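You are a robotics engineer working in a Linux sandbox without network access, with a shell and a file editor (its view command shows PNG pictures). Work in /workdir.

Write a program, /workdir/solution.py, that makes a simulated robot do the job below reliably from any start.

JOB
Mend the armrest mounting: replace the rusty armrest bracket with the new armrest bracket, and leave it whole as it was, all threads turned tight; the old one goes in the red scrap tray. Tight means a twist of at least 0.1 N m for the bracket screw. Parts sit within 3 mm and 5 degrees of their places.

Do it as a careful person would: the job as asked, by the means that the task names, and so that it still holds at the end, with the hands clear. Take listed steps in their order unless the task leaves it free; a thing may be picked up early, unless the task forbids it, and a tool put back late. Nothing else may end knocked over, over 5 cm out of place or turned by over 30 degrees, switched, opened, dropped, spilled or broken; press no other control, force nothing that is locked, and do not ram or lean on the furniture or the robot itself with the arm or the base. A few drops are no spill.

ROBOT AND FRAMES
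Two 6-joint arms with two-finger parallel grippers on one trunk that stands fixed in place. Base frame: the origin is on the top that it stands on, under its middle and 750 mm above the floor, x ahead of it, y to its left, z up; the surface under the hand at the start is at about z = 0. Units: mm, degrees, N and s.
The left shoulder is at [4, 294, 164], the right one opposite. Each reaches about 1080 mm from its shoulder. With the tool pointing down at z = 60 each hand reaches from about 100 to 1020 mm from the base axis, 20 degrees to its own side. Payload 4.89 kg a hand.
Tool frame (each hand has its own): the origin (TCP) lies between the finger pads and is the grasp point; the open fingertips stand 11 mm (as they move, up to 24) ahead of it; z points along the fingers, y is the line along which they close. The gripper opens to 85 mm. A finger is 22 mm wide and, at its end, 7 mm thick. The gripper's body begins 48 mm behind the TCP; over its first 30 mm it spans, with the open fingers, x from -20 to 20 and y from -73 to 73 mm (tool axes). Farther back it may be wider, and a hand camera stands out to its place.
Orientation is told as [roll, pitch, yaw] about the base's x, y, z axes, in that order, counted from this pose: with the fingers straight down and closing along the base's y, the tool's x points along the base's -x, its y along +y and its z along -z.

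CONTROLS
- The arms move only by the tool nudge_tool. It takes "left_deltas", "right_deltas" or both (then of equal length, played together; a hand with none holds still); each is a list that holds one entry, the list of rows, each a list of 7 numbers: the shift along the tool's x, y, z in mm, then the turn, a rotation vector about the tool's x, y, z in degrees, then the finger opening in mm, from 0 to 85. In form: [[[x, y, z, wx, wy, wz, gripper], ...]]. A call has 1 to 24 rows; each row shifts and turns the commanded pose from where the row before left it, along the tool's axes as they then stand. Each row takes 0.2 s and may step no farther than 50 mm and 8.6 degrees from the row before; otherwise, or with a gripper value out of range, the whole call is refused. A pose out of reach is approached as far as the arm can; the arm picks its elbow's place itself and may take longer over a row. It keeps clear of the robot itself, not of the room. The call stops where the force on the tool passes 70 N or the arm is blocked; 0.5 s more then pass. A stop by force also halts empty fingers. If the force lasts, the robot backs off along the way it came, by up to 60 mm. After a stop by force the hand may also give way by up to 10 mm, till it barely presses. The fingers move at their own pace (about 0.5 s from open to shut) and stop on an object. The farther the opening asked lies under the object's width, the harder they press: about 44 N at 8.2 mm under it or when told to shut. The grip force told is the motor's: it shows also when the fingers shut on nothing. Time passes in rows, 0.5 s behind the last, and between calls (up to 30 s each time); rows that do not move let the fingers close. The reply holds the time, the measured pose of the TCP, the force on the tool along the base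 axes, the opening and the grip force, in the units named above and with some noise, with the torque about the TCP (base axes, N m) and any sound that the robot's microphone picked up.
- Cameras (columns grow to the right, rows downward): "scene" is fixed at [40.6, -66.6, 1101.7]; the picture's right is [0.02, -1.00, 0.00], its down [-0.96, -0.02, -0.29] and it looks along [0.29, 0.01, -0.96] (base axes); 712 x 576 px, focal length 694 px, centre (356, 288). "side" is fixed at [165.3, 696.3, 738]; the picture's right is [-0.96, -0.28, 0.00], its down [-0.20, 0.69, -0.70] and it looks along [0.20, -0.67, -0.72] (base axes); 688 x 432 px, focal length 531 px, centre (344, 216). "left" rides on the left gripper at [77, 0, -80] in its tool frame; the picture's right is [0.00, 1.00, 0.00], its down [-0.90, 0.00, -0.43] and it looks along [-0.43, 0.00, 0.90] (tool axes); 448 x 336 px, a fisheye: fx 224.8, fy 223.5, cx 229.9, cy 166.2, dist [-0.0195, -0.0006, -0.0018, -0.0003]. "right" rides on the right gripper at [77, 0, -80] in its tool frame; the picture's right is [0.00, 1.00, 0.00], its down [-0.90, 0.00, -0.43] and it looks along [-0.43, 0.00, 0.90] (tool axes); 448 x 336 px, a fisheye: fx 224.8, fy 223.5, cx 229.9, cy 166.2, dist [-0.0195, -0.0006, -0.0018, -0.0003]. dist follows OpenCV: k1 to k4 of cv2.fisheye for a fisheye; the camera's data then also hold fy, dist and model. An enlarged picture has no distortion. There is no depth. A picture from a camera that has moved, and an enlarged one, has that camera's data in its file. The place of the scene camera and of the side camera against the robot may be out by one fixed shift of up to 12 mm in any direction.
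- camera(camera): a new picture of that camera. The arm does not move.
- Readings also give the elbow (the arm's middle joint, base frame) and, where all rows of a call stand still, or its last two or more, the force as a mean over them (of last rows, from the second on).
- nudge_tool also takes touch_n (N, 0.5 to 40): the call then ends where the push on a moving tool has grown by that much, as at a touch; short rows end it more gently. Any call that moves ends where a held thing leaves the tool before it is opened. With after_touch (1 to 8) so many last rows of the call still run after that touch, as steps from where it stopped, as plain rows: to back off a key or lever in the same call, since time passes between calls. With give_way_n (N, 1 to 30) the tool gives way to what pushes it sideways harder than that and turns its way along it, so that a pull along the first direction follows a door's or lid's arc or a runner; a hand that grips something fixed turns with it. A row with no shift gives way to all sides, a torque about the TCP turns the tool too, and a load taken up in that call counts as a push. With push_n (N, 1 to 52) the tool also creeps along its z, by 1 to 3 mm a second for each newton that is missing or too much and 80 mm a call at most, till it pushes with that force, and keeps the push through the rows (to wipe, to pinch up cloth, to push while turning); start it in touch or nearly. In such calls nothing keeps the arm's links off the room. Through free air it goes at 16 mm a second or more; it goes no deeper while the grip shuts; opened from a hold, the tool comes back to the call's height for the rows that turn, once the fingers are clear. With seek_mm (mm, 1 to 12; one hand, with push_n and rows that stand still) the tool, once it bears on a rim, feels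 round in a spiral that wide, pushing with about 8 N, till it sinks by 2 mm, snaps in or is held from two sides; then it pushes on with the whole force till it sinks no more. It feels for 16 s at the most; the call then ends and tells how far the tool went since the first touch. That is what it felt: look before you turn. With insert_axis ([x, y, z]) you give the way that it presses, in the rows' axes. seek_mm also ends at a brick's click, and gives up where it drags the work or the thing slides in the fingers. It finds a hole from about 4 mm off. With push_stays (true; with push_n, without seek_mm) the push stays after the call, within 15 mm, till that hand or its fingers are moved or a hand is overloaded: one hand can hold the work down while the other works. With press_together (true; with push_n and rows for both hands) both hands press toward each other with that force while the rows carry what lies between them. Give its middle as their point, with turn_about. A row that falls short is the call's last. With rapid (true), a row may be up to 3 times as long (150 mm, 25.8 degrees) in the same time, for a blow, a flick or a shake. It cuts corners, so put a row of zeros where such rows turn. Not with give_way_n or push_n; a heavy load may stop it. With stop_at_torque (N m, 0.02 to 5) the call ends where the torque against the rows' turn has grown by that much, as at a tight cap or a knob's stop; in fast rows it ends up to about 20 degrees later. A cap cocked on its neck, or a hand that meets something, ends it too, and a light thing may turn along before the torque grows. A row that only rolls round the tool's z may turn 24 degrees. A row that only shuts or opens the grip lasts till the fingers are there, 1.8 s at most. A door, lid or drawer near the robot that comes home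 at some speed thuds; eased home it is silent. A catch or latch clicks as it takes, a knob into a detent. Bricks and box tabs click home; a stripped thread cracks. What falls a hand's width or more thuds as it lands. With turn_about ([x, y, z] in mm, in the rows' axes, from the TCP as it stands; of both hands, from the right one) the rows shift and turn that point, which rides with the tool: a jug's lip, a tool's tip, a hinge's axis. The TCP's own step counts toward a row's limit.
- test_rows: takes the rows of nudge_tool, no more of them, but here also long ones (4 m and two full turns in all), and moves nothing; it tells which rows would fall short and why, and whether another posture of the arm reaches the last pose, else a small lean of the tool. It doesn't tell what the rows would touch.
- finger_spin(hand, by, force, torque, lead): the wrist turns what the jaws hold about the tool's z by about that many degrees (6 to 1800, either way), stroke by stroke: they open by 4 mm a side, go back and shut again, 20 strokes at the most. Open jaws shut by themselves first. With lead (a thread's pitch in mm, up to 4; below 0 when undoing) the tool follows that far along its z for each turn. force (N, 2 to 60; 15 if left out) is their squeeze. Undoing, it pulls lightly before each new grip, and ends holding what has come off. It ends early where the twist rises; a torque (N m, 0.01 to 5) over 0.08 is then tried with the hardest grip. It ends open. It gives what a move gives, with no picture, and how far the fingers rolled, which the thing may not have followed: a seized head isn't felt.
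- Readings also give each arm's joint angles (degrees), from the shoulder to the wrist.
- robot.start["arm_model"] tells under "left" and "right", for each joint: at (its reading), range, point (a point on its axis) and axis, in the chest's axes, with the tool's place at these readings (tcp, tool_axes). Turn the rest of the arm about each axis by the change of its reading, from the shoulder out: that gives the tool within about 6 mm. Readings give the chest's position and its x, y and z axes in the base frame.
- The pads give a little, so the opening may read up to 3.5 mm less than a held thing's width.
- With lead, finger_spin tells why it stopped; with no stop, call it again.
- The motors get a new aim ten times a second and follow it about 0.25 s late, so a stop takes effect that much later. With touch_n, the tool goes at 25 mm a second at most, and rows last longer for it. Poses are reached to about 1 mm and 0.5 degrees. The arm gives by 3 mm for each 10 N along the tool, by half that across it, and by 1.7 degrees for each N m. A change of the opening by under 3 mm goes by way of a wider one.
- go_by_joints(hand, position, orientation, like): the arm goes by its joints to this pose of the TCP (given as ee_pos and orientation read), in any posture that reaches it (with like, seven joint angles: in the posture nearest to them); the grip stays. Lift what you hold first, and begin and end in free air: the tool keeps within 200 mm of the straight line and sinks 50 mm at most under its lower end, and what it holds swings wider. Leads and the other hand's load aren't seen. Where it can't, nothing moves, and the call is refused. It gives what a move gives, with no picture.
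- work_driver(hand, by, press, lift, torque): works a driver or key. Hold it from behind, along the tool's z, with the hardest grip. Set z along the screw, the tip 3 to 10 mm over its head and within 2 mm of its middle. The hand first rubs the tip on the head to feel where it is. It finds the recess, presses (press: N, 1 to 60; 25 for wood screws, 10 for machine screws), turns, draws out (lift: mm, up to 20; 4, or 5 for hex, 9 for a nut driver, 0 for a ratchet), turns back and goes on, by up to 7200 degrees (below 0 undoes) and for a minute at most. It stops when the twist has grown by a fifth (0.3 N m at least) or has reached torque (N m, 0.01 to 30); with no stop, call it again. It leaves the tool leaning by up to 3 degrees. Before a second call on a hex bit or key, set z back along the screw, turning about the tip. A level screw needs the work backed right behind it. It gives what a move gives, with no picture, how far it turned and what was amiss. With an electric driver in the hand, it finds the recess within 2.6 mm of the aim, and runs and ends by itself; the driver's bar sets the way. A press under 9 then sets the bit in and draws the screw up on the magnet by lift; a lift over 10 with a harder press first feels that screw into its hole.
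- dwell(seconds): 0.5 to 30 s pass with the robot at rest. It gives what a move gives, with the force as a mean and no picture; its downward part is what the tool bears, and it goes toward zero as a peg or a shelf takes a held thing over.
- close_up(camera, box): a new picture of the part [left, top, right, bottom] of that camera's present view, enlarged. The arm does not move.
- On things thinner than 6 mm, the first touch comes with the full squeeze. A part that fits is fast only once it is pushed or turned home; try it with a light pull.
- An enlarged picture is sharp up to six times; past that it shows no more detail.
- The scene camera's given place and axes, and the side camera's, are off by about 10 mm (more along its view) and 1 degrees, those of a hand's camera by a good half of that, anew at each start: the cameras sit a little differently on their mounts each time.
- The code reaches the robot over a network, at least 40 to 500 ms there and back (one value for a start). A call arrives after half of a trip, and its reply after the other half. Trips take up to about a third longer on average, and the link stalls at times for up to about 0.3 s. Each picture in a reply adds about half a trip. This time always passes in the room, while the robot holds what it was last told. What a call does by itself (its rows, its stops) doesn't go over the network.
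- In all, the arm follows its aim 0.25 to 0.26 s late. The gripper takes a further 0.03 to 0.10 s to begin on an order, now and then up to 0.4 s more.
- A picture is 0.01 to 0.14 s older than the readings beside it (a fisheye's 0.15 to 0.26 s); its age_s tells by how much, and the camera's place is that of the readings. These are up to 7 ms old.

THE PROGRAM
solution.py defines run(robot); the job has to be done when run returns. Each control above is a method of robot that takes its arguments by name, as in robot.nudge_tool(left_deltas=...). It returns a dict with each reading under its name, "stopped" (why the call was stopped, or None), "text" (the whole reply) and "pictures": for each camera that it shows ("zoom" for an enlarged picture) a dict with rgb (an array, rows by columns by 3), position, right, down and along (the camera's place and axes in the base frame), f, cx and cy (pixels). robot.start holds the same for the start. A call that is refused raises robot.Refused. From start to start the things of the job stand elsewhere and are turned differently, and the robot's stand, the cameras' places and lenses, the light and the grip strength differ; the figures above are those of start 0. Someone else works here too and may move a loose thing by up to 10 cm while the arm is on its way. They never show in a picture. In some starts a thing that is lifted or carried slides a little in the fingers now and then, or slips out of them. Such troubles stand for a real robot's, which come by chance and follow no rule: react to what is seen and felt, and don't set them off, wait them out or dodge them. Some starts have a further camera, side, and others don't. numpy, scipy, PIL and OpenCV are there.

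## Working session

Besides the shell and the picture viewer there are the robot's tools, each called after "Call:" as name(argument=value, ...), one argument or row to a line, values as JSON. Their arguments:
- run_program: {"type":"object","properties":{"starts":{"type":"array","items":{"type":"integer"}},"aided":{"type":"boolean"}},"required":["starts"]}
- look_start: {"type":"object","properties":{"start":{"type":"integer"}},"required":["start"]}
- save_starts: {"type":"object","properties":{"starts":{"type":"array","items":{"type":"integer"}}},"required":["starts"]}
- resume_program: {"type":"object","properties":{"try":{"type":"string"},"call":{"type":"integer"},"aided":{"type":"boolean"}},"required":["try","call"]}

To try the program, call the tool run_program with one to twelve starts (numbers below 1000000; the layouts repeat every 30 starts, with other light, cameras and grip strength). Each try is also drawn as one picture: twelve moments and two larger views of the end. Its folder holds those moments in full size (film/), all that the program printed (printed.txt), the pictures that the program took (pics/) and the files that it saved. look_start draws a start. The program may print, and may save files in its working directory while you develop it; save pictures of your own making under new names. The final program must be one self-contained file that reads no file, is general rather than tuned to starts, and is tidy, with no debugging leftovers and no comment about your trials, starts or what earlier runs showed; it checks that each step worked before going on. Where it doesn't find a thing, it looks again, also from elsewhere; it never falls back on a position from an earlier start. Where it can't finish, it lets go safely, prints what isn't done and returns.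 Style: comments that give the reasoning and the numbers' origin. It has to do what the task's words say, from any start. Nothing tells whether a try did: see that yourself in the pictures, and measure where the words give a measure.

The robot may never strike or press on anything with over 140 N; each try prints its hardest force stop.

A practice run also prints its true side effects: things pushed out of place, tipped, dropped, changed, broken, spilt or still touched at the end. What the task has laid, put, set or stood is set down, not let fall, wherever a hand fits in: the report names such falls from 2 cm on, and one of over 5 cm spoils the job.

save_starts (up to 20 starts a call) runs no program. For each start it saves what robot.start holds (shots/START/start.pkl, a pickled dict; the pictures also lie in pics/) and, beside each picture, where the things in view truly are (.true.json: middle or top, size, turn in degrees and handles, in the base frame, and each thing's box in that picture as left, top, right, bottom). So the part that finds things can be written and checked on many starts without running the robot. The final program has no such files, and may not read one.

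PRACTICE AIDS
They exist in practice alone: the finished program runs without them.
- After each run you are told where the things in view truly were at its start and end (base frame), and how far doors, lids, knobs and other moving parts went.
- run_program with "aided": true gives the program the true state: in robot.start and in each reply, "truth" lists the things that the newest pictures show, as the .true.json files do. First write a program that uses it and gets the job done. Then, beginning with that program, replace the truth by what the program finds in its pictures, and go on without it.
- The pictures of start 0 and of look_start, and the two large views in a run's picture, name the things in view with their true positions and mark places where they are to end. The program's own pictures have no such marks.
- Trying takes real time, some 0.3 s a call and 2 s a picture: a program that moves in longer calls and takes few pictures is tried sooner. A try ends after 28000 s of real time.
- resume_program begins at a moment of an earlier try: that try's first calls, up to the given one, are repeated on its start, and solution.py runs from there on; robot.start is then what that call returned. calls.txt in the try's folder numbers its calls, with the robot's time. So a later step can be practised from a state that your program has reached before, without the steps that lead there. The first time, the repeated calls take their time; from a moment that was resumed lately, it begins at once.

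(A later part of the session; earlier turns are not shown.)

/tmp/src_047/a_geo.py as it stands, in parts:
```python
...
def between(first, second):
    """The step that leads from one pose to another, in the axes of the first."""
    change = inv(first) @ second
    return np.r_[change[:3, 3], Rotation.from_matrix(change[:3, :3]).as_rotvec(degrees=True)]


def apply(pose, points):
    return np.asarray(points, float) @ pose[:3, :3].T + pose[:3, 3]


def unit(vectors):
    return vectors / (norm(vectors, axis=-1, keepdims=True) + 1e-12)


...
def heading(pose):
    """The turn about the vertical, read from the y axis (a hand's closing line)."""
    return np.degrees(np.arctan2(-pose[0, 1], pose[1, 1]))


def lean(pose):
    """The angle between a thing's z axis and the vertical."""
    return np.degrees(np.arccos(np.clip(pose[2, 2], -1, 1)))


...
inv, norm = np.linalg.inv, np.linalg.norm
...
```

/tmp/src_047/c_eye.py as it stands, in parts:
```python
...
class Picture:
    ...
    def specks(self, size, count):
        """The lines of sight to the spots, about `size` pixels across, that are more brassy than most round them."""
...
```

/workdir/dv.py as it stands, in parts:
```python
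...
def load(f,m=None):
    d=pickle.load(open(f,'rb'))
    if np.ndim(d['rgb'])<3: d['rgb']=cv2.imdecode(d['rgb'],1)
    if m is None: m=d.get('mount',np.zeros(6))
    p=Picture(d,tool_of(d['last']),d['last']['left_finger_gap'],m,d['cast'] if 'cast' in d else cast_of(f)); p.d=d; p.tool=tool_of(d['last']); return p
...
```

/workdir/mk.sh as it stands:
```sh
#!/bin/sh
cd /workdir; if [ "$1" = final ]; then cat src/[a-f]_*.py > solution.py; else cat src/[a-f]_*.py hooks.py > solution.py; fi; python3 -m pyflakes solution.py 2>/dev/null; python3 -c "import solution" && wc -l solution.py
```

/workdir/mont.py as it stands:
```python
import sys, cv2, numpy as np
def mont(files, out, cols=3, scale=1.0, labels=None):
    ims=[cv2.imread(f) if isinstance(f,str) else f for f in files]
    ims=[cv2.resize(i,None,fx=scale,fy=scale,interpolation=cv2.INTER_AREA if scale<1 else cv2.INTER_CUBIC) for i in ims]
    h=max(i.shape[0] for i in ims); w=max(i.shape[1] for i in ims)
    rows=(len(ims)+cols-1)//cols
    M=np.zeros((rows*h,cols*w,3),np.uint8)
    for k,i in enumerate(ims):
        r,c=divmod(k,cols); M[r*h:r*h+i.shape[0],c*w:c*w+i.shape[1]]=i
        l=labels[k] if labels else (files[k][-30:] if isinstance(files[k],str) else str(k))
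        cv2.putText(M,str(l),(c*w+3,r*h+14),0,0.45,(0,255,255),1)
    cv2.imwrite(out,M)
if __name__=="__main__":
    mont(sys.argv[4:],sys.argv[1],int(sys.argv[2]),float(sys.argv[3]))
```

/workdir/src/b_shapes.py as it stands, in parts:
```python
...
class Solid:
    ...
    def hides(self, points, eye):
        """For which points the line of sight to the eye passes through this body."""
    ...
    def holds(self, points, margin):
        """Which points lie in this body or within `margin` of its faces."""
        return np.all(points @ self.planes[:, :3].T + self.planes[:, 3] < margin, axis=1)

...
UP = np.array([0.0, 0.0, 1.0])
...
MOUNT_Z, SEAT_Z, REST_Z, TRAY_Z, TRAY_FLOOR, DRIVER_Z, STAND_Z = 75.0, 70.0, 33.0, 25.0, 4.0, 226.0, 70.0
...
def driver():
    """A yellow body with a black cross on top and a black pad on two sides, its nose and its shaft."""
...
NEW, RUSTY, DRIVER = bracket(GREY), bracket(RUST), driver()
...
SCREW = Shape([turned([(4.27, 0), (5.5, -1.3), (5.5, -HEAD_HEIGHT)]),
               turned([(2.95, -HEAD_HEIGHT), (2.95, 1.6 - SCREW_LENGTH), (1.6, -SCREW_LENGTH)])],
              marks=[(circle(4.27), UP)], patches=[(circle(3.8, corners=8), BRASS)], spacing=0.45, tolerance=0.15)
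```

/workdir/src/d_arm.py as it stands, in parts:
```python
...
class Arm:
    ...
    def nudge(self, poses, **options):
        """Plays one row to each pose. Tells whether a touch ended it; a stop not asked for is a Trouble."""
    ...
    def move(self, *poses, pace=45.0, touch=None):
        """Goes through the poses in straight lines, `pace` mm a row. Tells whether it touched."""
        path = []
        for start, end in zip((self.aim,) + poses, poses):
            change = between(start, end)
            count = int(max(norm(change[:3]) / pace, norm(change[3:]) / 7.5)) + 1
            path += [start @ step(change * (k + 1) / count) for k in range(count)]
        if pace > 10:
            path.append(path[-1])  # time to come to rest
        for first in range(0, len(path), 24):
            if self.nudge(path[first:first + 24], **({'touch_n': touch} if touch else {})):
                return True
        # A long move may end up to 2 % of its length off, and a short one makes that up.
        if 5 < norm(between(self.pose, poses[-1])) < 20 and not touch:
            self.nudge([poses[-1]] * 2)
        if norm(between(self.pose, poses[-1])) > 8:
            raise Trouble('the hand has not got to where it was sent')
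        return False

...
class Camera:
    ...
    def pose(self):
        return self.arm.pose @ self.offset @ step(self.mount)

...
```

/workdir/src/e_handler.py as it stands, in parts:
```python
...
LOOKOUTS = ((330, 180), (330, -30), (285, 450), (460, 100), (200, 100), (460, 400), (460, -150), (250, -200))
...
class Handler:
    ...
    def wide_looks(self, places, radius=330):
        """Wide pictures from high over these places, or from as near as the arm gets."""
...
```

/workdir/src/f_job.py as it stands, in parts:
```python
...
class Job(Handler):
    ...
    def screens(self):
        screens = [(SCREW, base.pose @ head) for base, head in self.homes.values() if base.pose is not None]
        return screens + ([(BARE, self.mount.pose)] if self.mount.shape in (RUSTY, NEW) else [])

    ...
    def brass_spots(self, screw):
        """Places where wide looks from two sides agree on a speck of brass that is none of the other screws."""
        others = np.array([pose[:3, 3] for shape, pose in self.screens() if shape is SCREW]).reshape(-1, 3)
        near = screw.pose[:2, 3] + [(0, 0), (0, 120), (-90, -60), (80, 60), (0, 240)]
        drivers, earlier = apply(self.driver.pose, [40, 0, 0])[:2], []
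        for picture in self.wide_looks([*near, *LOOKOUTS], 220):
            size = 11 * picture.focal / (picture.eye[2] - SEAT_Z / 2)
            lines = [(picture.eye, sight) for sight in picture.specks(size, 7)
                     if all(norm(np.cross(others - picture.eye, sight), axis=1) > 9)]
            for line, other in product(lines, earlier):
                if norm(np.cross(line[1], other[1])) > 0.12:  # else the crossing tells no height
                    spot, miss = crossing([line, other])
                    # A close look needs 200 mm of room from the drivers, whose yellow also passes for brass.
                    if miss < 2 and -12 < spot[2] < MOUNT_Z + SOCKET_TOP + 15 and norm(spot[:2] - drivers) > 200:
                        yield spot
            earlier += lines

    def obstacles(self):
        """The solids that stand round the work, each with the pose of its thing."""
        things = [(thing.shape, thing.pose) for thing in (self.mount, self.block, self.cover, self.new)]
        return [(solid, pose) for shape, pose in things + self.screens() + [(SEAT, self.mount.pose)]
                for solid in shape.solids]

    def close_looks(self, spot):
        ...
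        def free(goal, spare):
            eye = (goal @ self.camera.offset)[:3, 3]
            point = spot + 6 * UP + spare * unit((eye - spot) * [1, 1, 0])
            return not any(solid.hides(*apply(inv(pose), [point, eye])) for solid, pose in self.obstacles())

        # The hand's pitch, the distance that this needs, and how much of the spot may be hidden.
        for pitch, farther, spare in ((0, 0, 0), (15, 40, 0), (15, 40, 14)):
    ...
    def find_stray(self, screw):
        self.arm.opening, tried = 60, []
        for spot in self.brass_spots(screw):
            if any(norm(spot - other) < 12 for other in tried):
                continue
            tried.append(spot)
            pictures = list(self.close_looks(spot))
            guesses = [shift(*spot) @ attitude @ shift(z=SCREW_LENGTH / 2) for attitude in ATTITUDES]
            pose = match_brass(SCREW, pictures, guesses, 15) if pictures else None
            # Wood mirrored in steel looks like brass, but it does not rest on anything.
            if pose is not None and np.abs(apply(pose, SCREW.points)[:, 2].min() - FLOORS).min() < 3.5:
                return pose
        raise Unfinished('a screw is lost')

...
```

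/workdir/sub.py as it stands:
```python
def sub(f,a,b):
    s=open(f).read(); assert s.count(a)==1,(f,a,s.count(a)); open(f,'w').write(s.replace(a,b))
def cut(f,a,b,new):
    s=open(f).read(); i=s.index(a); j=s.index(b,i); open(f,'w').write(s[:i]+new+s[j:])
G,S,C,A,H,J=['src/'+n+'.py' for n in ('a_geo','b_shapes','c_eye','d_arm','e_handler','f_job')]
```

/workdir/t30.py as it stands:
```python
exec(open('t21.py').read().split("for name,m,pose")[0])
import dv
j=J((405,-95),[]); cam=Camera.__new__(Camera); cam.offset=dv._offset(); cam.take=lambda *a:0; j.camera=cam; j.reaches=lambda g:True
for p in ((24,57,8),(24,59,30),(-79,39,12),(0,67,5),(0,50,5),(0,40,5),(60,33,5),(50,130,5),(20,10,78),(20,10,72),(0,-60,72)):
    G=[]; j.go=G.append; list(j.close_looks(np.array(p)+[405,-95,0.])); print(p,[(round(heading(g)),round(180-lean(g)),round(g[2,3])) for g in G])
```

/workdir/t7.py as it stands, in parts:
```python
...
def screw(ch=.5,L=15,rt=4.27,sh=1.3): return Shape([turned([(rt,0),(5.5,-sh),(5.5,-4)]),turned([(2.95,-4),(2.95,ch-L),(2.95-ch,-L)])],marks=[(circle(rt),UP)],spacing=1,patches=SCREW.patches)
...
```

View /workdir/runs/051_start8/film.png

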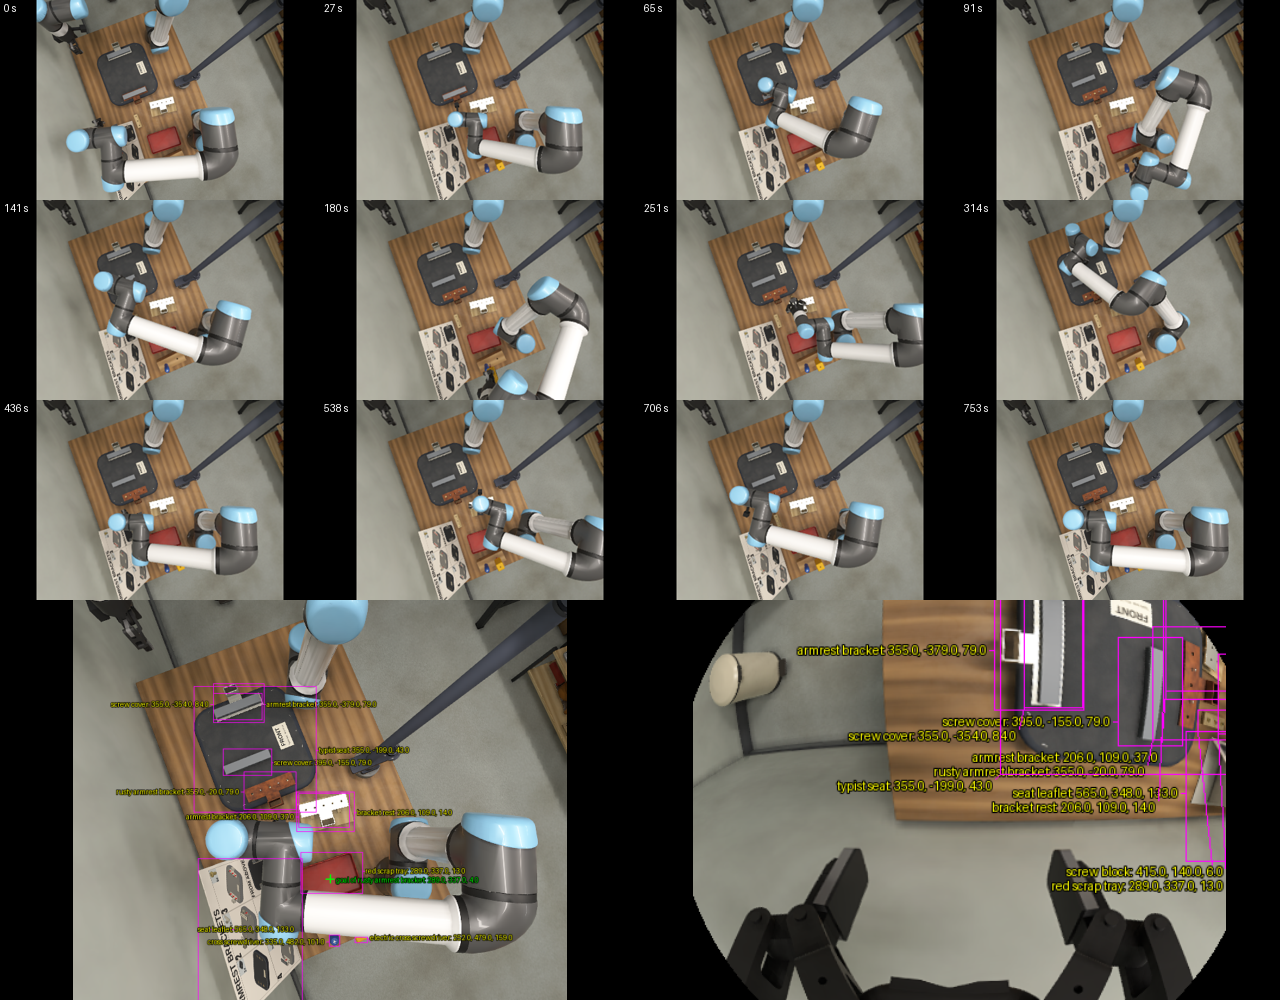

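```bash
cd /workdir; python3 - <<'E'
from dv import *
M=pickle.load(open('runs/051_start8/moves.pkl','rb'))
for m in M:
    if 496<m[8]<520: print(m[8],m[5],m[3][:3,3],round(heading(m[3])),round(180-lean(m[3])),between(m[3],m[4]),m[9])
last=None
for f in sorted(glob.glob('runs/051_start8/p*.pkl')):
    d=pickle.load(open(f,'rb'))
    for t in d['truth'] or []:
        if 'leaflet' in t['name'] and t['centre']!=last: last=t['centre']; print(f,d['last']['t'],t['centre'],t['yaw'],t['size'])
E
sed -n 312,319p runs/051_start8/calls.txt | cut -c1-250
```

```text
497.1 9 [235.63 233.29 172.58] -90 15 [ 0.03 -0.43  0.08 -0.4   0.   -0.  ] [-0.9, 0.5, -0.2]
503.1 22 [349.81  56.12 420.09] 0 0 [-0.59 -0.72  1.19  0.1   0.1   0.1 ] [0.4, 0.7, 0.4]
509.0 24 [498.03 135.33 256.39] -135 0 [ 0.32 -1.48  0.69 -0.   -0.   -0.1 ] [0.6, -0.4, 0.3]
511.3 1 [498.1 134.1 151.5] -135 0 [-0.07  0.07  0.1   0.   -0.    0.  ] [0.7, -0.2, -0.5]
513.2 6 [498.47 134.14 211.46] -135 0 [-0.71  0.05  0.17 -0.1   0.   -0.  ] [-0.7, -1.2, -0.2]
518.8 24 [439.81 116.12 420.09] 0 0 [-0.69 -0.02 -0.11  0.    0.1  -0.2 ] [0.7, -0.3, 0.1]
519.8 2 [439.81 116.12 420.09] 0 0 [-0.79 -0.12 -0.11  0.    0.1  -0.1 ] [0.4, 0.0, -0.4]
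runs/051_start8/p001.pkl 5.8 [561.0, 327.0, 133.0] -93.0 [420.0, 193.0, 265.0]
runs/051_start8/p072.pkl 519.8 [562.0, 328.0, 133.0] -93.0 [420.0, 193.0, 265.0]
runs/051_start8/p083.pkl 583.8 [566.0, 332.0, 133.0] -92.0 [420.0, 193.0, 265.0]
runs/051_start8/p084.pkl 588.3 [564.0, 348.0, 133.0] -93.0 [420.0, 193.0, 265.0]
runs/051_start8/p086.pkl 614.5 [565.0, 348.0, 133.0] -93.0 [420.0, 193.0, 265.0]
312 503.1 s nudge_tool
313 503.2 s close_up
314 503.6 s test_rows
315 509.0 s nudge_tool
316 510.4 s nudge_tool
317 511.3 s nudge_tool
318 513.2 s nudge_tool
319 513.3 s test_rows
```

```bash
cd /workdir; cat > e14.py <<'E'
from sub import *
sub(A,"""        for first in range(0, len(path), 24):
            if self.nudge(path[first:first + 24], **({'touch_n': touch} if touch else {})):
""","""        # A further call begins with the last one's end again, since the hand may have lagged behind it.
        for first in range(0, max(len(path) - 1, 1), 23):
            if self.nudge(path[first:first + 24], **({'touch_n': touch} if touch else {})):
""")
sub(J,"""            point = spot + 6 * UP + spare * unit((eye - spot) * [1, 1, 0])
            return not any(solid.hides(*apply(inv(pose), [point, eye])) for solid, pose in self.obstacles())
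""","""            point = spot + 6 * UP + spare * unit((eye - spot) * [1, 1, 0])
            hidden = any(solid.hides(*apply(inv(pose), [point, eye])) for solid, pose in self.obstacles())
            return not hidden and eye[0] < max(spot[0] + 5, self.block.pose[0, 3] + 70)  # farther on is the leaflet
""")
cut(J,"        others = np.array([pose[:3, 3] for shape","            for line, other in product(lines, earlier):","""        others = np.array([pose[:3, 3] for shape, pose in self.screens() if shape is SCREW]).reshape(-1, 3)
        mirrors = NEW.solids[2:] if self.mount.shape is NEW else NEW.solids

        def telling(eye, sight):
            \"\"\"Wood mirrored in the new bracket looks like brass, but on the seat its plate may hold the screw.\"\"\"
            ray = apply(inv(self.new.pose), eye + np.outer(np.arange(350, 700, 2), sight))
            mirrored = any(solid.holds(ray, 2).any() for solid in mirrors)
            return not mirrored and all(norm(np.cross(others - eye, sight), axis=1) > 9)

        near = screw.pose[:2, 3] + [(0, 0), (0, 120), (-90, -60), (80, 60), (0, 240)]
        drivers, earlier = apply(self.driver.pose, [40, 0, 0])[:2], []
        for picture in self.wide_looks([*near, *LOOKOUTS], 220):
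            size = 11 * picture.focal / (picture.eye[2] - SEAT_Z / 2)
            lines = [(picture.eye, sight) for sight in picture.specks(size, 9) if telling(picture.eye, sight)]
""")
sub(J,"# Wood mirrored in steel looks like brass, but it does not rest on anything.","# A mirror image rests on nothing.")
E
python3 e14.py; ./mk.sh; awk 'length>120{print FILENAME": "FNR}' src/*.py; python3 t30.py | head -4
```

```text
1725 solution.py
(24, 57, 8) [(-135, 0, 135), (-105, 0, 135), (-75, 0, 135)]
(24, 59, 30) [(-135, 0, 155), (-105, 0, 155), (-90, 0, 155)]
(-79, 39, 12) [(-120, 15, 155), (-75, 15, 155), (-30, 15, 155)]
(0, 67, 5) [(-135, 0, 134), (-75, 0, 134), (-30, 0, 134)]
```

```bash
cd /workdir; ./mk.sh final; rm -rf /tmp/src_052; cp -r src /tmp/src_052; cp solution.py /tmp/solution_052.py
```

```text
1615 solution.py
```

Call:
run_program(
  starts=[222,223,224,225,226,227,228,229,230,231,232,233],
)

```text
start 222: the program ran to its end; ended at 478 s after 334 calls; force stops 1, the hardest at 81 N; side effects: ts seat was pushed out of place; picture: runs/052_start222/film.png
truly, at the start (base frame, mm): armrest bracket middle [246.0, 204.0, 37.0], turned -74.0 degrees; armrest bracket middle [405.0, -330.0, 79.0], turned 90.0 degrees; screw cover middle [405.0, 5.0, 84.0], turned -90.0 degrees; screw cover middle [405.0, -305.0, 84.0], turned -90.0 degrees; rusty armrest bracket middle [405.0, 30.0, 79.0], turned -90.0 degrees; scrap top [327.0, 393.0, 4.0], turned -90.0 degrees; seat leaflet middle [595.0, 306.0, 133.0], turned -90.0 degrees; typist seat middle [405.0, -150.0, 43.0], turned -90.0 degrees; screw block middle [465.0, 190.0, 6.0], turned -90.0 degrees; red scrap tray middle [327.0, 393.0, 13.0], turned -90.0 degrees; bracket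 rest middle [246.0, 204.0, 14.0], turned -74.0 degrees; cross screwdriver middle [325.0, 536.0, 101.0], turned 3.0 degrees; electric cross screwdriver middle [241.0, 532.0, 159.0], turned 3.0 degrees
truly, at the end (base frame, mm): armrest bracket middle [383.0, -191.0, 17.0], turned -180.0 degrees; armrest bracket middle [409.0, -30.0, 72.0], turned 97.0 degrees; screw cover middle [418.0, 60.0, 85.0], turned -85.0 degrees; screw cover middle [406.0, -6.0, 80.0], turned -83.0 degrees; rusty armrest bracket middle [335.0, 393.0, 21.0], turned 89.0 degrees; scrap top [327.0, 393.0, 4.0], turned -90.0 degrees; typist seat middle [387.0, 152.0, 64.0], turned -83.0 degrees
truly, parts that move: way bar (green end pushed in: it drives in; red: o slides from -5 (shut) to 5 (open) mm: -5 at the start, -5 to -5 on the way, -5 at the end; electric cross screwdriver shaft turns from 0 (shut) to 360 (open) degrees: 0 at the start, 0 to 14649 on the way, 14648.9 at the end
done: the things found
done: the cover taken off
done: screw 1 undone
done: screw 2 undone
done: screw 3 undone
done: the driver put back
done: screw 1 taken out
done: screw 2 taken out
done: screw 3 taken out
done: the rusty bracket in the tray
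trouble: the new bracket stopped 26.6 mm short of its place
trouble: stopped in row 16 (left hand): the held thing left the tool; the commanded pose is now the measured one
trouble: stopped in row 2 (left hand): the force on the tool passed its limit at 81 N (the readings are from after the stop); the commanded pose is now the measured one
stopped: the armrest mounting was not found within reach
not done: the new bracket on the pins; screw 3 put in; screw 2 put in; screw 1 put in; screw 1 driven tight; screw 2 driven tight; screw 3 driven tight; the driver put back; the cover put on

start 223: the program ran to its end; ended at 980 s after 603 calls; force stops 0; side effects: none; picture: runs/052_start223/film.png
truly, at the start (base frame, mm): armrest bracket middle [175.0, 75.0, 37.0], turned -83.0 degrees; armrest bracket middle [355.0, -430.0, 79.0], turned 90.0 degrees; screw cover middle [355.0, -95.0, 84.0], turned -90.0 degrees; screw cover middle [355.0, -405.0, 84.0], turned -90.0 degrees; rusty armrest bracket middle [355.0, -70.0, 79.0], turned -90.0 degrees; scrap top [273.0, 246.0, 4.0], turned -93.0 degrees; typist seat middle [355.0, -250.0, 43.0], turned -90.0 degrees; seat leaflet middle [563.0, 230.0, 133.0], turned -95.0 degrees; screw block middle [415.0, 90.0, 6.0], turned -90.0 degrees; cross screwdriver middle [343.0, 356.0, 101.0], turned -6.0 degrees; electric cross screwdriver middle [262.0, 362.0, 159.0], turned 9.0 degrees
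truly, at the end (base frame, mm): armrest bracket middle [175.0, 75.0, 37.0], turned -83.0 degrees; armrest bracket middle [355.0, -430.0, 79.0], turned 90.0 degrees; bracket screw middle [409.0, 124.0, 12.0], turned -165.0 degrees; bracket screw middle [411.0, 57.0, 12.0], turned 77.0 degrees; screw cover middle [396.0, -205.0, 79.0], turned -90.0 degrees; screw cover middle [355.0, -405.0, 84.0], turned -90.0 degrees; rusty armrest bracket middle [342.0, -289.0, 91.0], turned -179.0 degrees; scrap top [273.0, 246.0, 4.0], turned -93.0 degrees; typist seat middle [355.0, -250.0, 43.0], turned -90.0 degrees
truly, parts that move: way bar (green end pushed in: it drives in; red: o slides from -5 (shut) to 5 (open) mm: -5 at the start, -5 to -5 on the way, -5 at the end; electric cross screwdriver shaft turns from 0 (shut) to 360 (open) degrees: 0 at the start, -0.3 to 28698.3 on the way, 28698.3 at the end
trouble: not seen: electric driver
trouble: not seen: electric driver
trouble: not seen: electric driver
trouble: not seen: electric driver
done: the things found
done: the cover taken off
done: screw 1 undone
done: screw 2 undone
done: screw 3 undone
done: the driver put back
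trouble: stopped in row 9 (left hand): the held thing left the tool; the commanded pose is now the measured one
trouble: the fingers met something on the way to the screw
done: screw 1 taken out
done: screw 2 taken out
done: screw 3 taken out
trouble: stopped in row 3 (left hand): the arm was blocked (forearm on something outside); the commanded pose is now the measured one
trouble: stopped in row 3 (left hand): the arm was blocked (forearm on something outside); the commanded pose is now the measured one
trouble: stopped in row 2 (left hand): the arm was blocked (forearm on something outside); the commanded pose is now the measured one
trouble: stopped in row 3 (left hand): the arm was blocked (forearm on something outside); the commanded pose is now the measured one
trouble: stopped in row 3 (left hand): the arm was blocked (forearm on something outside); the commanded pose is now the measured one
trouble: stopped in row 3 (left hand): the arm was blocked (forearm on something outside); the commanded pose is now the measured one
trouble: stopped in row 3 (left hand): the arm was blocked (forearm on something outside); the commanded pose is now the measured one
trouble: stopped in row 3 (left hand): the arm was blocked (forearm on something outside); the commanded pose is now the measured one
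trouble: stopped in row 3 (left hand): the arm was blocked (forearm on something outside); the commanded pose is now the measured one
stopped: stopped in row 3 (left hand): the arm was blocked (forearm on something outside); the commanded pose is now the measured one
not done: the rusty bracket in the tray; the new bracket on the pins; screw 3 put in; screw 2 put in; screw 1 put in; screw 1 driven tight; screw 2 driven tight; screw 3 driven tight; the driver put back; the cover put on

start 224: the program ran to its end; ended at 657 s after 447 calls; force stops 0; side effects: none; picture: runs/052_start224/film.png
truly, at the start (base frame, mm): armrest bracket middle [173.0, 123.0, 37.0], turned -91.0 degrees; armrest bracket middle [355.0, -380.0, 79.0], turned 90.0 degrees; screw cover middle [355.0, -45.0, 84.0], turned -90.0 degrees; screw cover middle [355.0, -355.0, 84.0], turned -90.0 degrees; rusty armrest bracket middle [355.0, -20.0, 79.0], turned -90.0 degrees; scrap top [282.0, 284.0, 4.0], turned -92.0 degrees; seat leaflet middle [564.0, 270.0, 133.0], turned -87.0 degrees; screw block middle [415.0, 140.0, 6.0], turned -90.0 degrees; typist seat middle [355.0, -200.0, 43.0], turned -90.0 degrees; red scrap tray middle [282.0, 284.0, 13.0], turned -92.0 degrees; cross screwdriver middle [290.0, 491.0, 101.0], turned 14.0 degrees
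truly, at the end (base frame, mm): armrest bracket middle [353.0, -19.0, 79.0], turned -89.0 degrees; armrest bracket middle [355.0, -379.0, 79.0], turned 90.0 degrees; screw cover middle [354.0, -44.0, 84.0], turned -90.0 degrees; screw cover middle [355.0, -354.0, 84.0], turned -90.0 degrees; rusty armrest bracket middle [280.0, 284.0, 21.0], turned 88.0 degrees; scrap top [282.0, 284.0, 4.0], turned -92.0 degrees; typist seat middle [354.0, -199.0, 43.0], turned -90.0 degrees; screw block middle [416.0, 140.0, 6.0], turned -90.0 degrees; bracket rest middle [173.0, 123.0, 14.0], turned -91.0 degrees; seat leaflet middle [564.0, 270.0, 133.0], turned -87.0 degrees
truly, parts that move: way bar (green end pushed in: it drives in; red: o slides from -5 (shut) to 5 (open) mm: -5 at the start, -5 to 5 on the way, 5 at the end; electric cross screwdriver shaft turns from 0 (shut) to 360 (open) degrees: 0 at the start, -0.1 to 17076.4 on the way, 8885.7 at the end
done: the things found
done: the cover taken off
done: screw 1 undone
done: screw 2 undone
done: screw 3 undone
done: the driver put back
done: screw 1 taken out
done: screw 2 taken out
done: screw 3 taken out
done: the rusty bracket in the tray
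done: the new bracket on the pins
done: screw 3 put in
done: screw 2 put in
done: screw 1 put in
done: screw 1 driven tight
done: screw 2 driven tight
done: screw 3 driven tight
done: the driver put back
done: the cover put on

start 225: the program ran to its end; ended at 630 s after 444 calls; force stops 0; side effects: none; picture: runs/052_start225/film.png
truly, at the start (base frame, mm): armrest bracket middle [185.0, 214.0, 37.0], turned -93.0 degrees; armrest bracket middle [305.0, -330.0, 79.0], turned 90.0 degrees; screw cover middle [305.0, 5.0, 84.0], turned -90.0 degrees; screw cover middle [305.0, -305.0, 84.0], turned -90.0 degrees; rusty armrest bracket middle [305.0, 30.0, 79.0], turned -90.0 degrees; scrap top [294.0, 383.0, 4.0], turned -88.0 degrees; seat leaflet middle [530.0, 314.0, 133.0], turned -90.0 degrees; typist seat middle [305.0, -150.0, 43.0], turned -90.0 degrees; screw block middle [365.0, 190.0, 6.0], turned -90.0 degrees; cross screwdriver middle [343.0, 562.0, 101.0], turned 1.0 degrees; electric cross screwdriver middle [260.0, 562.0, 159.0], turned 1.0 degrees; red scrap tray middle [294.0, 383.0, 13.0], turned -88.0 degrees; way bar (green end pushed in: it drives in; red: o middle [259.0, 567.0, 108.0], slid to -5.0 (shut -5.0, open 5.0)
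truly, at the end (base frame, mm): armrest bracket middle [305.0, 31.0, 79.0], turned -90.0 degrees; armrest bracket middle [305.0, -329.0, 79.0], turned 90.0 degrees; screw cover middle [305.0, 6.0, 84.0], turned -90.0 degrees; screw cover middle [305.0, -304.0, 84.0], turned -90.0 degrees; rusty armrest bracket middle [293.0, 382.0, 21.0], turned 92.0 degrees; scrap top [294.0, 383.0, 4.0], turned -88.0 degrees; typist seat middle [305.0, -149.0, 43.0], turned -90.0 degrees; screw block middle [364.0, 191.0, 6.0], turned -89.0 degrees; bracket rest middle [185.0, 214.0, 14.0], turned -93.0 degrees; seat leaflet middle [530.0, 314.0, 133.0], turned -90.0 degrees
truly, parts that move: way bar (green end pushed in: it drives in; red: o slides from -5 (shut) to 5 (open) mm: -5 at the start, -5 to 5 on the way, 5 at the end; electric cross screwdriver shaft turns from 0 (shut) to 360 (open) degrees: 0 at the start, 0 to 14571.4 on the way, 5740.5 at the end
done: the things found
done: the cover taken off
done: screw 1 undone
done: screw 2 undone
done: screw 3 undone
done: the driver put back
done: screw 1 taken out
done: screw 2 taken out
done: screw 3 taken out
done: the rusty bracket in the tray
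done: the new bracket on the pins
done: screw 3 put in
done: screw 2 put in
done: screw 1 put in
done: screw 1 driven tight
done: screw 2 driven tight
done: screw 3 driven tight
done: the driver put back
done: the cover put on

start 226: the program ran to its end; ended at 478 s after 327 calls; force stops 0; side effects: ts seat was pushed out of place; picture: runs/052_start226/film.png
truly, at the start (base frame, mm): armrest bracket middle [153.0, 222.0, 37.0], turned -86.0 degrees; armrest bracket middle [355.0, -330.0, 79.0], turned 90.0 degrees; screw cover middle [355.0, 5.0, 84.0], turned -90.0 degrees; screw cover middle [355.0, -305.0, 84.0], turned -90.0 degrees; rusty armrest bracket middle [355.0, 30.0, 79.0], turned -90.0 degrees; scrap top [260.0, 388.0, 4.0], turned -98.0 degrees; seat leaflet middle [572.0, 324.0, 133.0], turned -90.0 degrees; typist seat middle [355.0, -150.0, 43.0], turned -90.0 degrees; cross screwdriver middle [380.0, 555.0, 101.0], turned 8.0 degrees; electric cross screwdriver middle [297.0, 543.0, 159.0], turned 8.0 degrees; screw block middle [415.0, 190.0, 6.0], turned -90.0 degrees; way bar (green end pushed in: it drives in; red: o middle [296.0, 548.0, 108.0], slid to -5.0 (shut -5.0, open 5.0); tool block middle [339.0, 548.0, 35.0], turned 8.0 degrees; electric cross screwdriver shaft middle [297.0, 543.0, 55.0], turned to 0.0 degrees (shut 0.0, open 360.0); red scrap tray middle [260.0, 388.0, 13.0], turned -98.0 degrees
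truly, at the end (base frame, mm): armrest bracket middle [369.0, -189.0, 17.0], turned -178.0 degrees; armrest bracket middle [369.0, -37.0, 76.0], turned 94.0 degrees; screw cover middle [450.0, -120.0, 43.0], turned 25.0 degrees; screw cover middle [367.0, -12.0, 84.0], turned -86.0 degrees; rusty armrest bracket middle [259.0, 387.0, 21.0], turned 82.0 degrees; scrap top [260.0, 388.0, 4.0], turned -98.0 degrees; typist seat middle [359.0, 146.0, 61.0], turned -86.0 degrees
truly, parts that move: way bar (green end pushed in: it drives in; red: o slides from -5 (shut) to 5 (open) mm: -5 at the start, -5 to -5 on the way, -5 at the end; electric cross screwdriver shaft turns from 0 (shut) to 360 (open) degrees: 0 at the start, 0 to 14947 on the way, 14947 at the end
done: the things found
done: the cover taken off
done: screw 1 undone
done: screw 2 undone
done: screw 3 undone
done: the driver put back
trouble: the screw stopped 8.2 mm short of its place
done: screw 1 taken out
done: screw 2 taken out
done: screw 3 taken out
done: the rusty bracket in the tray
trouble: the new bracket stopped 12.5 mm short of its place
stopped: the armrest mounting was not found within reach
not done: the new bracket on the pins; screw 3 put in; screw 2 put in; screw 1 put in; screw 1 driven tight; screw 2 driven tight; screw 3 driven tight; the driver put back; the cover put on

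start 227: the program ran to its end; ended at 695 s after 477 calls; force stops 0; side effects: none; picture: runs/052_start227/film.png
truly, at the start (base frame, mm): armrest bracket middle [294.0, 100.0, 37.0], turned -79.0 degrees; armrest bracket middle [405.0, -430.0, 79.0], turned 90.0 degrees; screw cover middle [405.0, -95.0, 84.0], turned -90.0 degrees; screw cover middle [405.0, -405.0, 84.0], turned -90.0 degrees; rusty armrest bracket middle [405.0, -70.0, 79.0], turned -90.0 degrees; scrap top [354.0, 284.0, 4.0], turned -89.0 degrees; seat leaflet middle [622.0, 273.0, 133.0], turned -89.0 degrees; typist seat middle [405.0, -250.0, 43.0], turned -90.0 degrees; screw block middle [465.0, 90.0, 6.0], turned -90.0 degrees; cross screwdriver middle [442.0, 419.0, 101.0], turned 3.0 degrees; electric cross screwdriver middle [359.0, 416.0, 159.0], turned 3.0 degrees; way bar (green end pushed in: it drives in; red: o middle [358.0, 420.0, 108.0], slid to -5.0 (shut -5.0, open 5.0); red scrap tray middle [354.0, 284.0, 13.0], turned -89.0 degrees; bracket rest middle [294.0, 100.0, 14.0], turned -79.0 degrees; tool block middle [401.0, 417.0, 35.0], turned 3.0 degrees; electric cross screwdriver shaft middle [359.0, 415.0, 55.0], turned to 0.0 degrees (shut 0.0, open 360.0)
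truly, at the end (base frame, mm): armrest bracket middle [405.0, -70.0, 79.0], turned -90.0 degrees; armrest bracket middle [405.0, -430.0, 79.0], turned 90.0 degrees; screw cover middle [405.0, -95.0, 84.0], turned -89.0 degrees; screw cover middle [405.0, -405.0, 84.0], turned -90.0 degrees; rusty armrest bracket middle [355.0, 286.0, 21.0], turned 92.0 degrees; scrap top [354.0, 284.0, 4.0], turned -89.0 degrees; typist seat middle [405.0, -250.0, 43.0], turned -90.0 degrees; screw block middle [465.0, 90.0, 6.0], turned -90.0 degrees; bracket rest middle [294.0, 100.0, 14.0], turned -79.0 degrees
truly, parts that move: way bar (green end pushed in: it drives in; red: o slides from -5 (shut) to 5 (open) mm: -5 at the start, -5 to 5 on the way, 5 at the end; electric cross screwdriver shaft turns from 0 (shut) to 360 (open) degrees: 0 at the start, -721.3 to 15154.9 on the way, -721.3 at the end
done: the things found
done: the cover taken off
done: screw 1 undone
done: screw 2 undone
done: screw 3 undone
done: the driver put back
done: screw 1 taken out
done: screw 2 taken out
done: screw 3 taken out
done: the rusty bracket in the tray
done: the new bracket on the pins
done: screw 3 put in
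done: screw 2 put in
done: screw 1 put in
done: screw 1 driven tight
trouble: the screw has not followed the driver
done: screw 2 driven tight
done: screw 3 driven tight
done: the driver put back
done: the cover put on

start 228: the program ran to its end; ended at 664 s after 476 calls; force stops 0; side effects: none; picture: runs/052_start228/film.png
truly, at the start (base frame, mm): armrest bracket middle [306.0, 97.0, 37.0], turned -93.0 degrees; armrest bracket middle [405.0, -430.0, 79.0], turned 90.0 degrees; screw cover middle [405.0, -95.0, 84.0], turned -90.0 degrees; screw cover middle [405.0, -405.0, 84.0], turned -90.0 degrees; rusty armrest bracket middle [405.0, -70.0, 79.0], turned -90.0 degrees; scrap top [264.0, 271.0, 4.0], turned -82.0 degrees; seat leaflet middle [617.0, 285.0, 133.0], turned -92.0 degrees; screw block middle [465.0, 90.0, 6.0], turned -90.0 degrees; cross screwdriver middle [358.0, 409.0, 101.0], turned -4.0 degrees; typist seat middle [405.0, -250.0, 43.0], turned -90.0 degrees; bracket rest middle [306.0, 97.0, 14.0], turned -93.0 degrees; electric cross screwdriver middle [275.0, 417.0, 159.0], turned -4.0 degrees; red scrap tray middle [264.0, 271.0, 13.0], turned -82.0 degrees; way bar (green end pushed in: it drives in; red: o middle [275.0, 421.0, 108.0], slid to -5.0 (shut -5.0, open 5.0); tool block middle [317.0, 412.0, 35.0], turned -4.0 degrees; electric cross screwdriver shaft middle [275.0, 416.0, 55.0], turned to 0.0 degrees (shut 0.0, open 360.0)
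truly, at the end (base frame, mm): armrest bracket middle [405.0, -69.0, 79.0], turned -90.0 degrees; armrest bracket middle [405.0, -429.0, 79.0], turned 90.0 degrees; screw cover middle [406.0, -94.0, 84.0], turned -90.0 degrees; screw cover middle [405.0, -404.0, 84.0], turned -90.0 degrees; rusty armrest bracket middle [263.0, 273.0, 21.0], turned 97.0 degrees; scrap top [264.0, 271.0, 4.0], turned -82.0 degrees; typist seat middle [405.0, -249.0, 43.0], turned -90.0 degrees; screw block middle [465.0, 94.0, 6.0], turned -90.0 degrees; bracket rest middle [306.0, 97.0, 14.0], turned -93.0 degrees
truly, parts that move: way bar (green end pushed in: it drives in; red: o slides from -5 (shut) to 5 (open) mm: -5 at the start, -5 to 5 on the way, 5 at the end; electric cross screwdriver shaft turns from 0 (shut) to 360 (open) degrees: 0 at the start, 0 to 14843.4 on the way, 7613 at the end
done: the things found
done: the cover taken off
done: screw 1 undone
done: screw 2 undone
done: screw 3 undone
done: the driver put back
done: screw 1 taken out
done: screw 2 taken out
done: screw 3 taken out
done: the rusty bracket in the tray
done: the new bracket on the pins
done: screw 3 put in
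done: screw 2 put in
done: screw 1 put in
done: screw 1 driven tight
done: screw 2 driven tight
done: screw 3 driven tight
done: the driver put back
done: the cover put on

start 229: the program ran to its end; ended at 731 s after 438 calls; force stops 0; side effects: none; picture: runs/052_start229/film.png
truly, at the start (base frame, mm): armrest bracket middle [243.0, 101.0, 37.0], turned -96.0 degrees; armrest bracket middle [355.0, -430.0, 79.0], turned 90.0 degrees; screw cover middle [355.0, -95.0, 84.0], turned -90.0 degrees; screw cover middle [355.0, -405.0, 84.0], turned -90.0 degrees; rusty armrest bracket middle [355.0, -70.0, 79.0], turned -90.0 degrees; scrap top [287.0, 278.0, 4.0], turned -91.0 degrees; seat leaflet middle [555.0, 240.0, 133.0], turned -88.0 degrees; screw block middle [415.0, 90.0, 6.0], turned -90.0 degrees; cross screwdriver middle [361.0, 445.0, 101.0], turned -8.0 degrees; red scrap tray middle [287.0, 278.0, 13.0], turned -91.0 degrees; bracket rest middle [243.0, 101.0, 14.0], turned -96.0 degrees; electric cross screwdriver middle [278.0, 458.0, 159.0], turned -8.0 degrees; typist seat middle [355.0, -250.0, 43.0], turned -90.0 degrees
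truly, at the end (base frame, mm): armrest bracket middle [355.0, -70.0, 79.0], turned -90.0 degrees; armrest bracket middle [355.0, -430.0, 79.0], turned 90.0 degrees; screw cover middle [355.0, -95.0, 84.0], turned -90.0 degrees; screw cover middle [355.0, -405.0, 84.0], turned -90.0 degrees; rusty armrest bracket middle [289.0, 281.0, 21.0], turned 89.0 degrees; scrap top [287.0, 278.0, 4.0], turned -91.0 degrees; typist seat middle [355.0, -250.0, 43.0], turned -90.0 degrees; screw block middle [416.0, 89.0, 6.0], turned -89.0 degrees; bracket rest middle [243.0, 101.0, 14.0], turned -96.0 degrees; seat leaflet middle [555.0, 240.0, 133.0], turned -88.0 degrees
truly, parts that move: way bar (green end pushed in: it drives in; red: o slides from -5 (shut) to 5 (open) mm: -5 at the start, -5 to 5 on the way, 5 at the end; electric cross screwdriver shaft turns from 0 (shut) to 360 (open) degrees: 0 at the start, 0 to 14785.8 on the way, 7377.9 at the end
done: the things found
done: the cover taken off
done: screw 1 undone
done: screw 2 undone
done: screw 3 undone
done: the driver put back
done: screw 1 taken out
done: screw 2 taken out
done: screw 3 taken out
done: the rusty bracket in the tray
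done: the new bracket on the pins
done: screw 3 put in
done: screw 2 put in
done: screw 1 put in
done: screw 1 driven tight
done: screw 2 driven tight
done: screw 3 driven tight
done: the driver put back
done: the cover put on

start 230: the program ran to its end; ended at 663 s after 440 calls; force stops 0; side effects: none; picture: runs/052_start230/film.png
truly, at the start (base frame, mm): armrest bracket middle [294.0, 146.0, 37.0], turned -86.0 degrees; armrest bracket middle [405.0, -380.0, 79.0], turned 90.0 degrees; screw cover middle [405.0, -45.0, 84.0], turned -90.0 degrees; screw cover middle [405.0, -355.0, 84.0], turned -90.0 degrees; rusty armrest bracket middle [405.0, -20.0, 79.0], turned -90.0 degrees; scrap top [293.0, 342.0, 4.0], turned -86.0 degrees; seat leaflet middle [606.0, 242.0, 133.0], turned -90.0 degrees; typist seat middle [405.0, -200.0, 43.0], turned -90.0 degrees; screw block middle [465.0, 140.0, 6.0], turned -90.0 degrees; cross screwdriver middle [288.0, 502.0, 101.0], turned 6.0 degrees
truly, at the end (base frame, mm): armrest bracket middle [403.0, -20.0, 79.0], turned -90.0 degrees; armrest bracket middle [405.0, -380.0, 79.0], turned 90.0 degrees; screw cover middle [404.0, -45.0, 84.0], turned -90.0 degrees; screw cover middle [405.0, -355.0, 84.0], turned -90.0 degrees; rusty armrest bracket middle [293.0, 342.0, 21.0], turned 94.0 degrees; scrap top [293.0, 342.0, 4.0], turned -86.0 degrees; typist seat middle [404.0, -200.0, 43.0], turned -90.0 degrees; screw block middle [465.0, 139.0, 6.0], turned -90.0 degrees; bracket rest middle [294.0, 146.0, 14.0], turned -86.0 degrees; seat leaflet middle [606.0, 242.0, 133.0], turned -90.0 degrees
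truly, parts that move: way bar (green end pushed in: it drives in; red: o slides from -5 (shut) to 5 (open) mm: -5 at the start, -5 to 5 on the way, 5 at the end; electric cross screwdriver shaft turns from 0 (shut) to 360 (open) degrees: -0.3 at the start, -0.3 to 15311.6 on the way, 8013.7 at the end
done: the things found
done: the cover taken off
done: screw 1 undone
done: screw 2 undone
done: screw 3 undone
done: the driver put back
done: screw 1 taken out
done: screw 2 taken out
done: screw 3 taken out
done: the rusty bracket in the tray
done: the new bracket on the pins
done: screw 3 put in
done: screw 2 put in
done: screw 1 put in
done: screw 1 driven tight
done: screw 2 driven tight
done: screw 3 driven tight
done: the driver put back
done: the cover put on

start 231: the program ran to its end; ended at 499 s after 306 calls; force stops 5, the hardest at 77 N; side effects: none; picture: runs/052_start231/film.png
truly, at the start (base frame, mm): armrest bracket middle [243.0, 194.0, 37.0], turned -129.0 degrees; armrest bracket middle [405.0, -330.0, 79.0], turned 90.0 degrees; screw cover middle [405.0, 5.0, 84.0], turned -90.0 degrees; screw cover middle [405.0, -305.0, 84.0], turned -90.0 degrees; rusty armrest bracket middle [405.0, 30.0, 79.0], turned -90.0 degrees; scrap top [339.0, 405.0, 4.0], turned -85.0 degrees; seat leaflet middle [609.0, 345.0, 133.0], turned -90.0 degrees; screw block middle [465.0, 190.0, 6.0], turned -90.0 degrees; typist seat middle [405.0, -150.0, 43.0], turned -90.0 degrees; cross screwdriver middle [407.0, 555.0, 101.0], turned -1.0 degrees; red scrap tray middle [339.0, 405.0, 13.0], turned -85.0 degrees; electric cross screwdriver middle [323.0, 557.0, 159.0], turned -1.0 degrees; way bar (green end pushed in: it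 drives in; red: o middle [323.0, 562.0, 108.0], slid to -5.0 (shut -5.0, open 5.0); tool block middle [366.0, 556.0, 35.0], turned -1.0 degrees
truly, at the end (base frame, mm): armrest bracket middle [371.0, 69.0, 49.0], turned -88.0 degrees; armrest bracket middle [405.0, -333.0, 79.0], turned 90.0 degrees; bracket screw middle [465.0, 225.0, 12.0], turned 151.0 degrees; screw cover middle [446.0, -108.0, 79.0], turned -90.0 degrees; screw cover middle [405.0, -308.0, 84.0], turned -90.0 degrees; rusty armrest bracket middle [339.0, 405.0, 21.0], turned 95.0 degrees; scrap top [339.0, 405.0, 4.0], turned -85.0 degrees; screw block middle [465.0, 190.0, 6.0], turned -90.0 degrees; typist seat middle [405.0, -153.0, 43.0], turned -90.0 degrees; bracket rest middle [243.0, 194.0, 14.0], turned -129.0 degrees; seat leaflet middle [609.0, 345.0, 133.0], turned -90.0 degrees
truly, parts that move: way bar (green end pushed in: it drives in; red: o slides from -5 (shut) to 5 (open) mm: -5 at the start, -5 to -5 on the way, -5 at the end; electric cross screwdriver shaft turns from 0 (shut) to 360 (open) degrees: 0 at the start, -0.1 to 17228.5 on the way, 17228.2 at the end
done: the things found
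done: the cover taken off
done: screw 1 undone
done: screw 2 undone
done: screw 3 undone
done: the driver put back
done: screw 1 taken out
done: screw 2 taken out
done: screw 3 taken out
done: the rusty bracket in the tray
trouble: the new bracket does not show in the fingers as it should
trouble: the new bracket stopped 18.4 mm short of its place
trouble: the new bracket does not show in the fingers as it should
trouble: stopped in row 4 (left hand): the held thing left the tool; the commanded pose is now the measured one
trouble: stopped in row 2 (left hand): the force on the tool passed its limit at 71 N (the readings are from after the stop); the commanded pose is now the measured one
trouble: stopped in row 2 (left hand): the force on the tool passed its limit at 75 N (the readings are from after the stop); the commanded pose is now the measured one
trouble: stopped in row 2 (left hand): the force on the tool passed its limit at 77 N (the readings are from after the stop); the commanded pose is now the measured one
trouble: stopped in row 2 (left hand): the force on the tool passed its limit at 70 N (the readings are from after the stop); the commanded pose is now the measured one
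trouble: stopped in row 2 (left hand): the force on the tool passed its limit at 71 N (the readings are from after the stop); the commanded pose is now the measured one
stopped: stopped in row 2 (left hand): the force on the tool passed its limit at 71 N (the readings are from after the stop); the commanded pose is now the measured one
not done: the new bracket on the pins; screw 3 put in; screw 2 put in; screw 1 put in; screw 1 driven tight; screw 2 driven tight; screw 3 driven tight; the driver put back; the cover put on

start 232: the program ran to its end; ended at 644 s after 447 calls; force stops 0; side effects: none; picture: runs/052_start232/film.png
truly, at the start (base frame, mm): armrest bracket middle [336.0, 167.0, 37.0], turned -91.0 degrees; armrest bracket middle [405.0, -330.0, 79.0], turned 90.0 degrees; screw cover middle [405.0, 5.0, 84.0], turned -90.0 degrees; screw cover middle [405.0, -305.0, 84.0], turned -90.0 degrees; rusty armrest bracket middle [405.0, 30.0, 79.0], turned -90.0 degrees; scrap top [362.0, 369.0, 4.0], turned -95.0 degrees; seat leaflet middle [617.0, 379.0, 133.0], turned -93.0 degrees; screw block middle [465.0, 190.0, 6.0], turned -90.0 degrees; typist seat middle [405.0, -150.0, 43.0], turned -90.0 degrees; bracket rest middle [336.0, 167.0, 14.0], turned -91.0 degrees; red scrap tray middle [362.0, 369.0, 13.0], turned -95.0 degrees; cross screwdriver middle [353.0, 515.0, 101.0], turned -3.0 degrees; electric cross screwdriver middle [270.0, 520.0, 159.0], turned -3.0 degrees
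truly, at the end (base frame, mm): armrest bracket middle [406.0, 29.0, 79.0], turned -90.0 degrees; armrest bracket middle [405.0, -330.0, 79.0], turned 90.0 degrees; screw cover middle [405.0, 5.0, 84.0], turned -90.0 degrees; screw cover middle [405.0, -305.0, 84.0], turned -90.0 degrees; rusty armrest bracket middle [362.0, 369.0, 21.0], turned 85.0 degrees; scrap top [362.0, 369.0, 4.0], turned -95.0 degrees; typist seat middle [405.0, -150.0, 43.0], turned -90.0 degrees; bracket rest middle [336.0, 167.0, 14.0], turned -91.0 degrees; screw block middle [465.0, 190.0, 6.0], turned -90.0 degrees
truly, parts that move: way bar (green end pushed in: it drives in; red: o slides from -5 (shut) to 5 (open) mm: -5 at the start, -5 to 5 on the way, 5 at the end; electric cross screwdriver shaft turns from 0 (shut) to 360 (open) degrees: 0 at the start, -0.2 to 14908.3 on the way, 6045.4 at the end
done: the things found
done: the cover taken off
done: screw 1 undone
done: screw 2 undone
done: screw 3 undone
done: the driver put back
done: screw 1 taken out
done: screw 2 taken out
done: screw 3 taken out
done: the rusty bracket in the tray
done: the new bracket on the pins
done: screw 3 put in
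done: screw 2 put in
done: screw 1 put in
done: screw 1 driven tight
done: screw 2 driven tight
done: screw 3 driven tight
done: the driver put back
done: the cover put on

start 233: the program ran to its end; ended at 677 s after 469 calls; force stops 0; side effects: none; picture: runs/052_start233/film.png
truly, at the start (base frame, mm): armrest bracket middle [278.0, 121.0, 37.0], turned -80.0 degrees; armrest bracket middle [355.0, -380.0, 79.0], turned 90.0 degrees; screw cover middle [355.0, -45.0, 84.0], turned -90.0 degrees; screw cover middle [355.0, -355.0, 84.0], turned -90.0 degrees; rusty armrest bracket middle [355.0, -20.0, 79.0], turned -90.0 degrees; scrap top [312.0, 333.0, 4.0], turned -77.0 degrees; seat leaflet middle [557.0, 298.0, 133.0], turned -89.0 degrees; screw block middle [415.0, 140.0, 6.0], turned -90.0 degrees; typist seat middle [355.0, -200.0, 43.0], turned -90.0 degrees; cross screwdriver middle [362.0, 488.0, 101.0], turned 5.0 degrees; red scrap tray middle [312.0, 333.0, 13.0], turned -77.0 degrees; bracket rest middle [278.0, 121.0, 14.0], turned -80.0 degrees
truly, at the end (base frame, mm): armrest bracket middle [353.0, -19.0, 79.0], turned -90.0 degrees; armrest bracket middle [355.0, -380.0, 79.0], turned 90.0 degrees; screw cover middle [354.0, -45.0, 84.0], turned -90.0 degrees; screw cover middle [355.0, -355.0, 84.0], turned -90.0 degrees; rusty armrest bracket middle [313.0, 332.0, 21.0], turned 104.0 degrees; scrap top [312.0, 333.0, 4.0], turned -77.0 degrees; typist seat middle [355.0, -200.0, 43.0], turned -90.0 degrees; screw block middle [415.0, 139.0, 6.0], turned -90.0 degrees; bracket rest middle [278.0, 121.0, 14.0], turned -80.0 degrees; seat leaflet middle [557.0, 298.0, 133.0], turned -89.0 degrees
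truly, parts that move: way bar (green end pushed in: it drives in; red: o slides from -5 (shut) to 5 (open) mm: -5 at the start, -5 to 5 on the way, 5 at the end; electric cross screwdriver shaft turns from 0 (shut) to 360 (open) degrees: 211.1 at the start, 211.1 to 16572 on the way, 7839.2 at the end
done: the things found
done: the cover taken off
done: screw 1 undone
done: screw 2 undone
done: screw 3 undone
done: the driver put back
done: screw 1 taken out
done: screw 2 taken out
done: screw 3 taken out
done: the rusty bracket in the tray
done: the new bracket on the pins
done: screw 3 put in
done: screw 2 put in
done: screw 1 put in
done: screw 1 driven tight
done: screw 2 driven tight
trouble: the screw has not come to its stop
done: screw 3 driven tight
done: the driver put back
done: the cover put on
```

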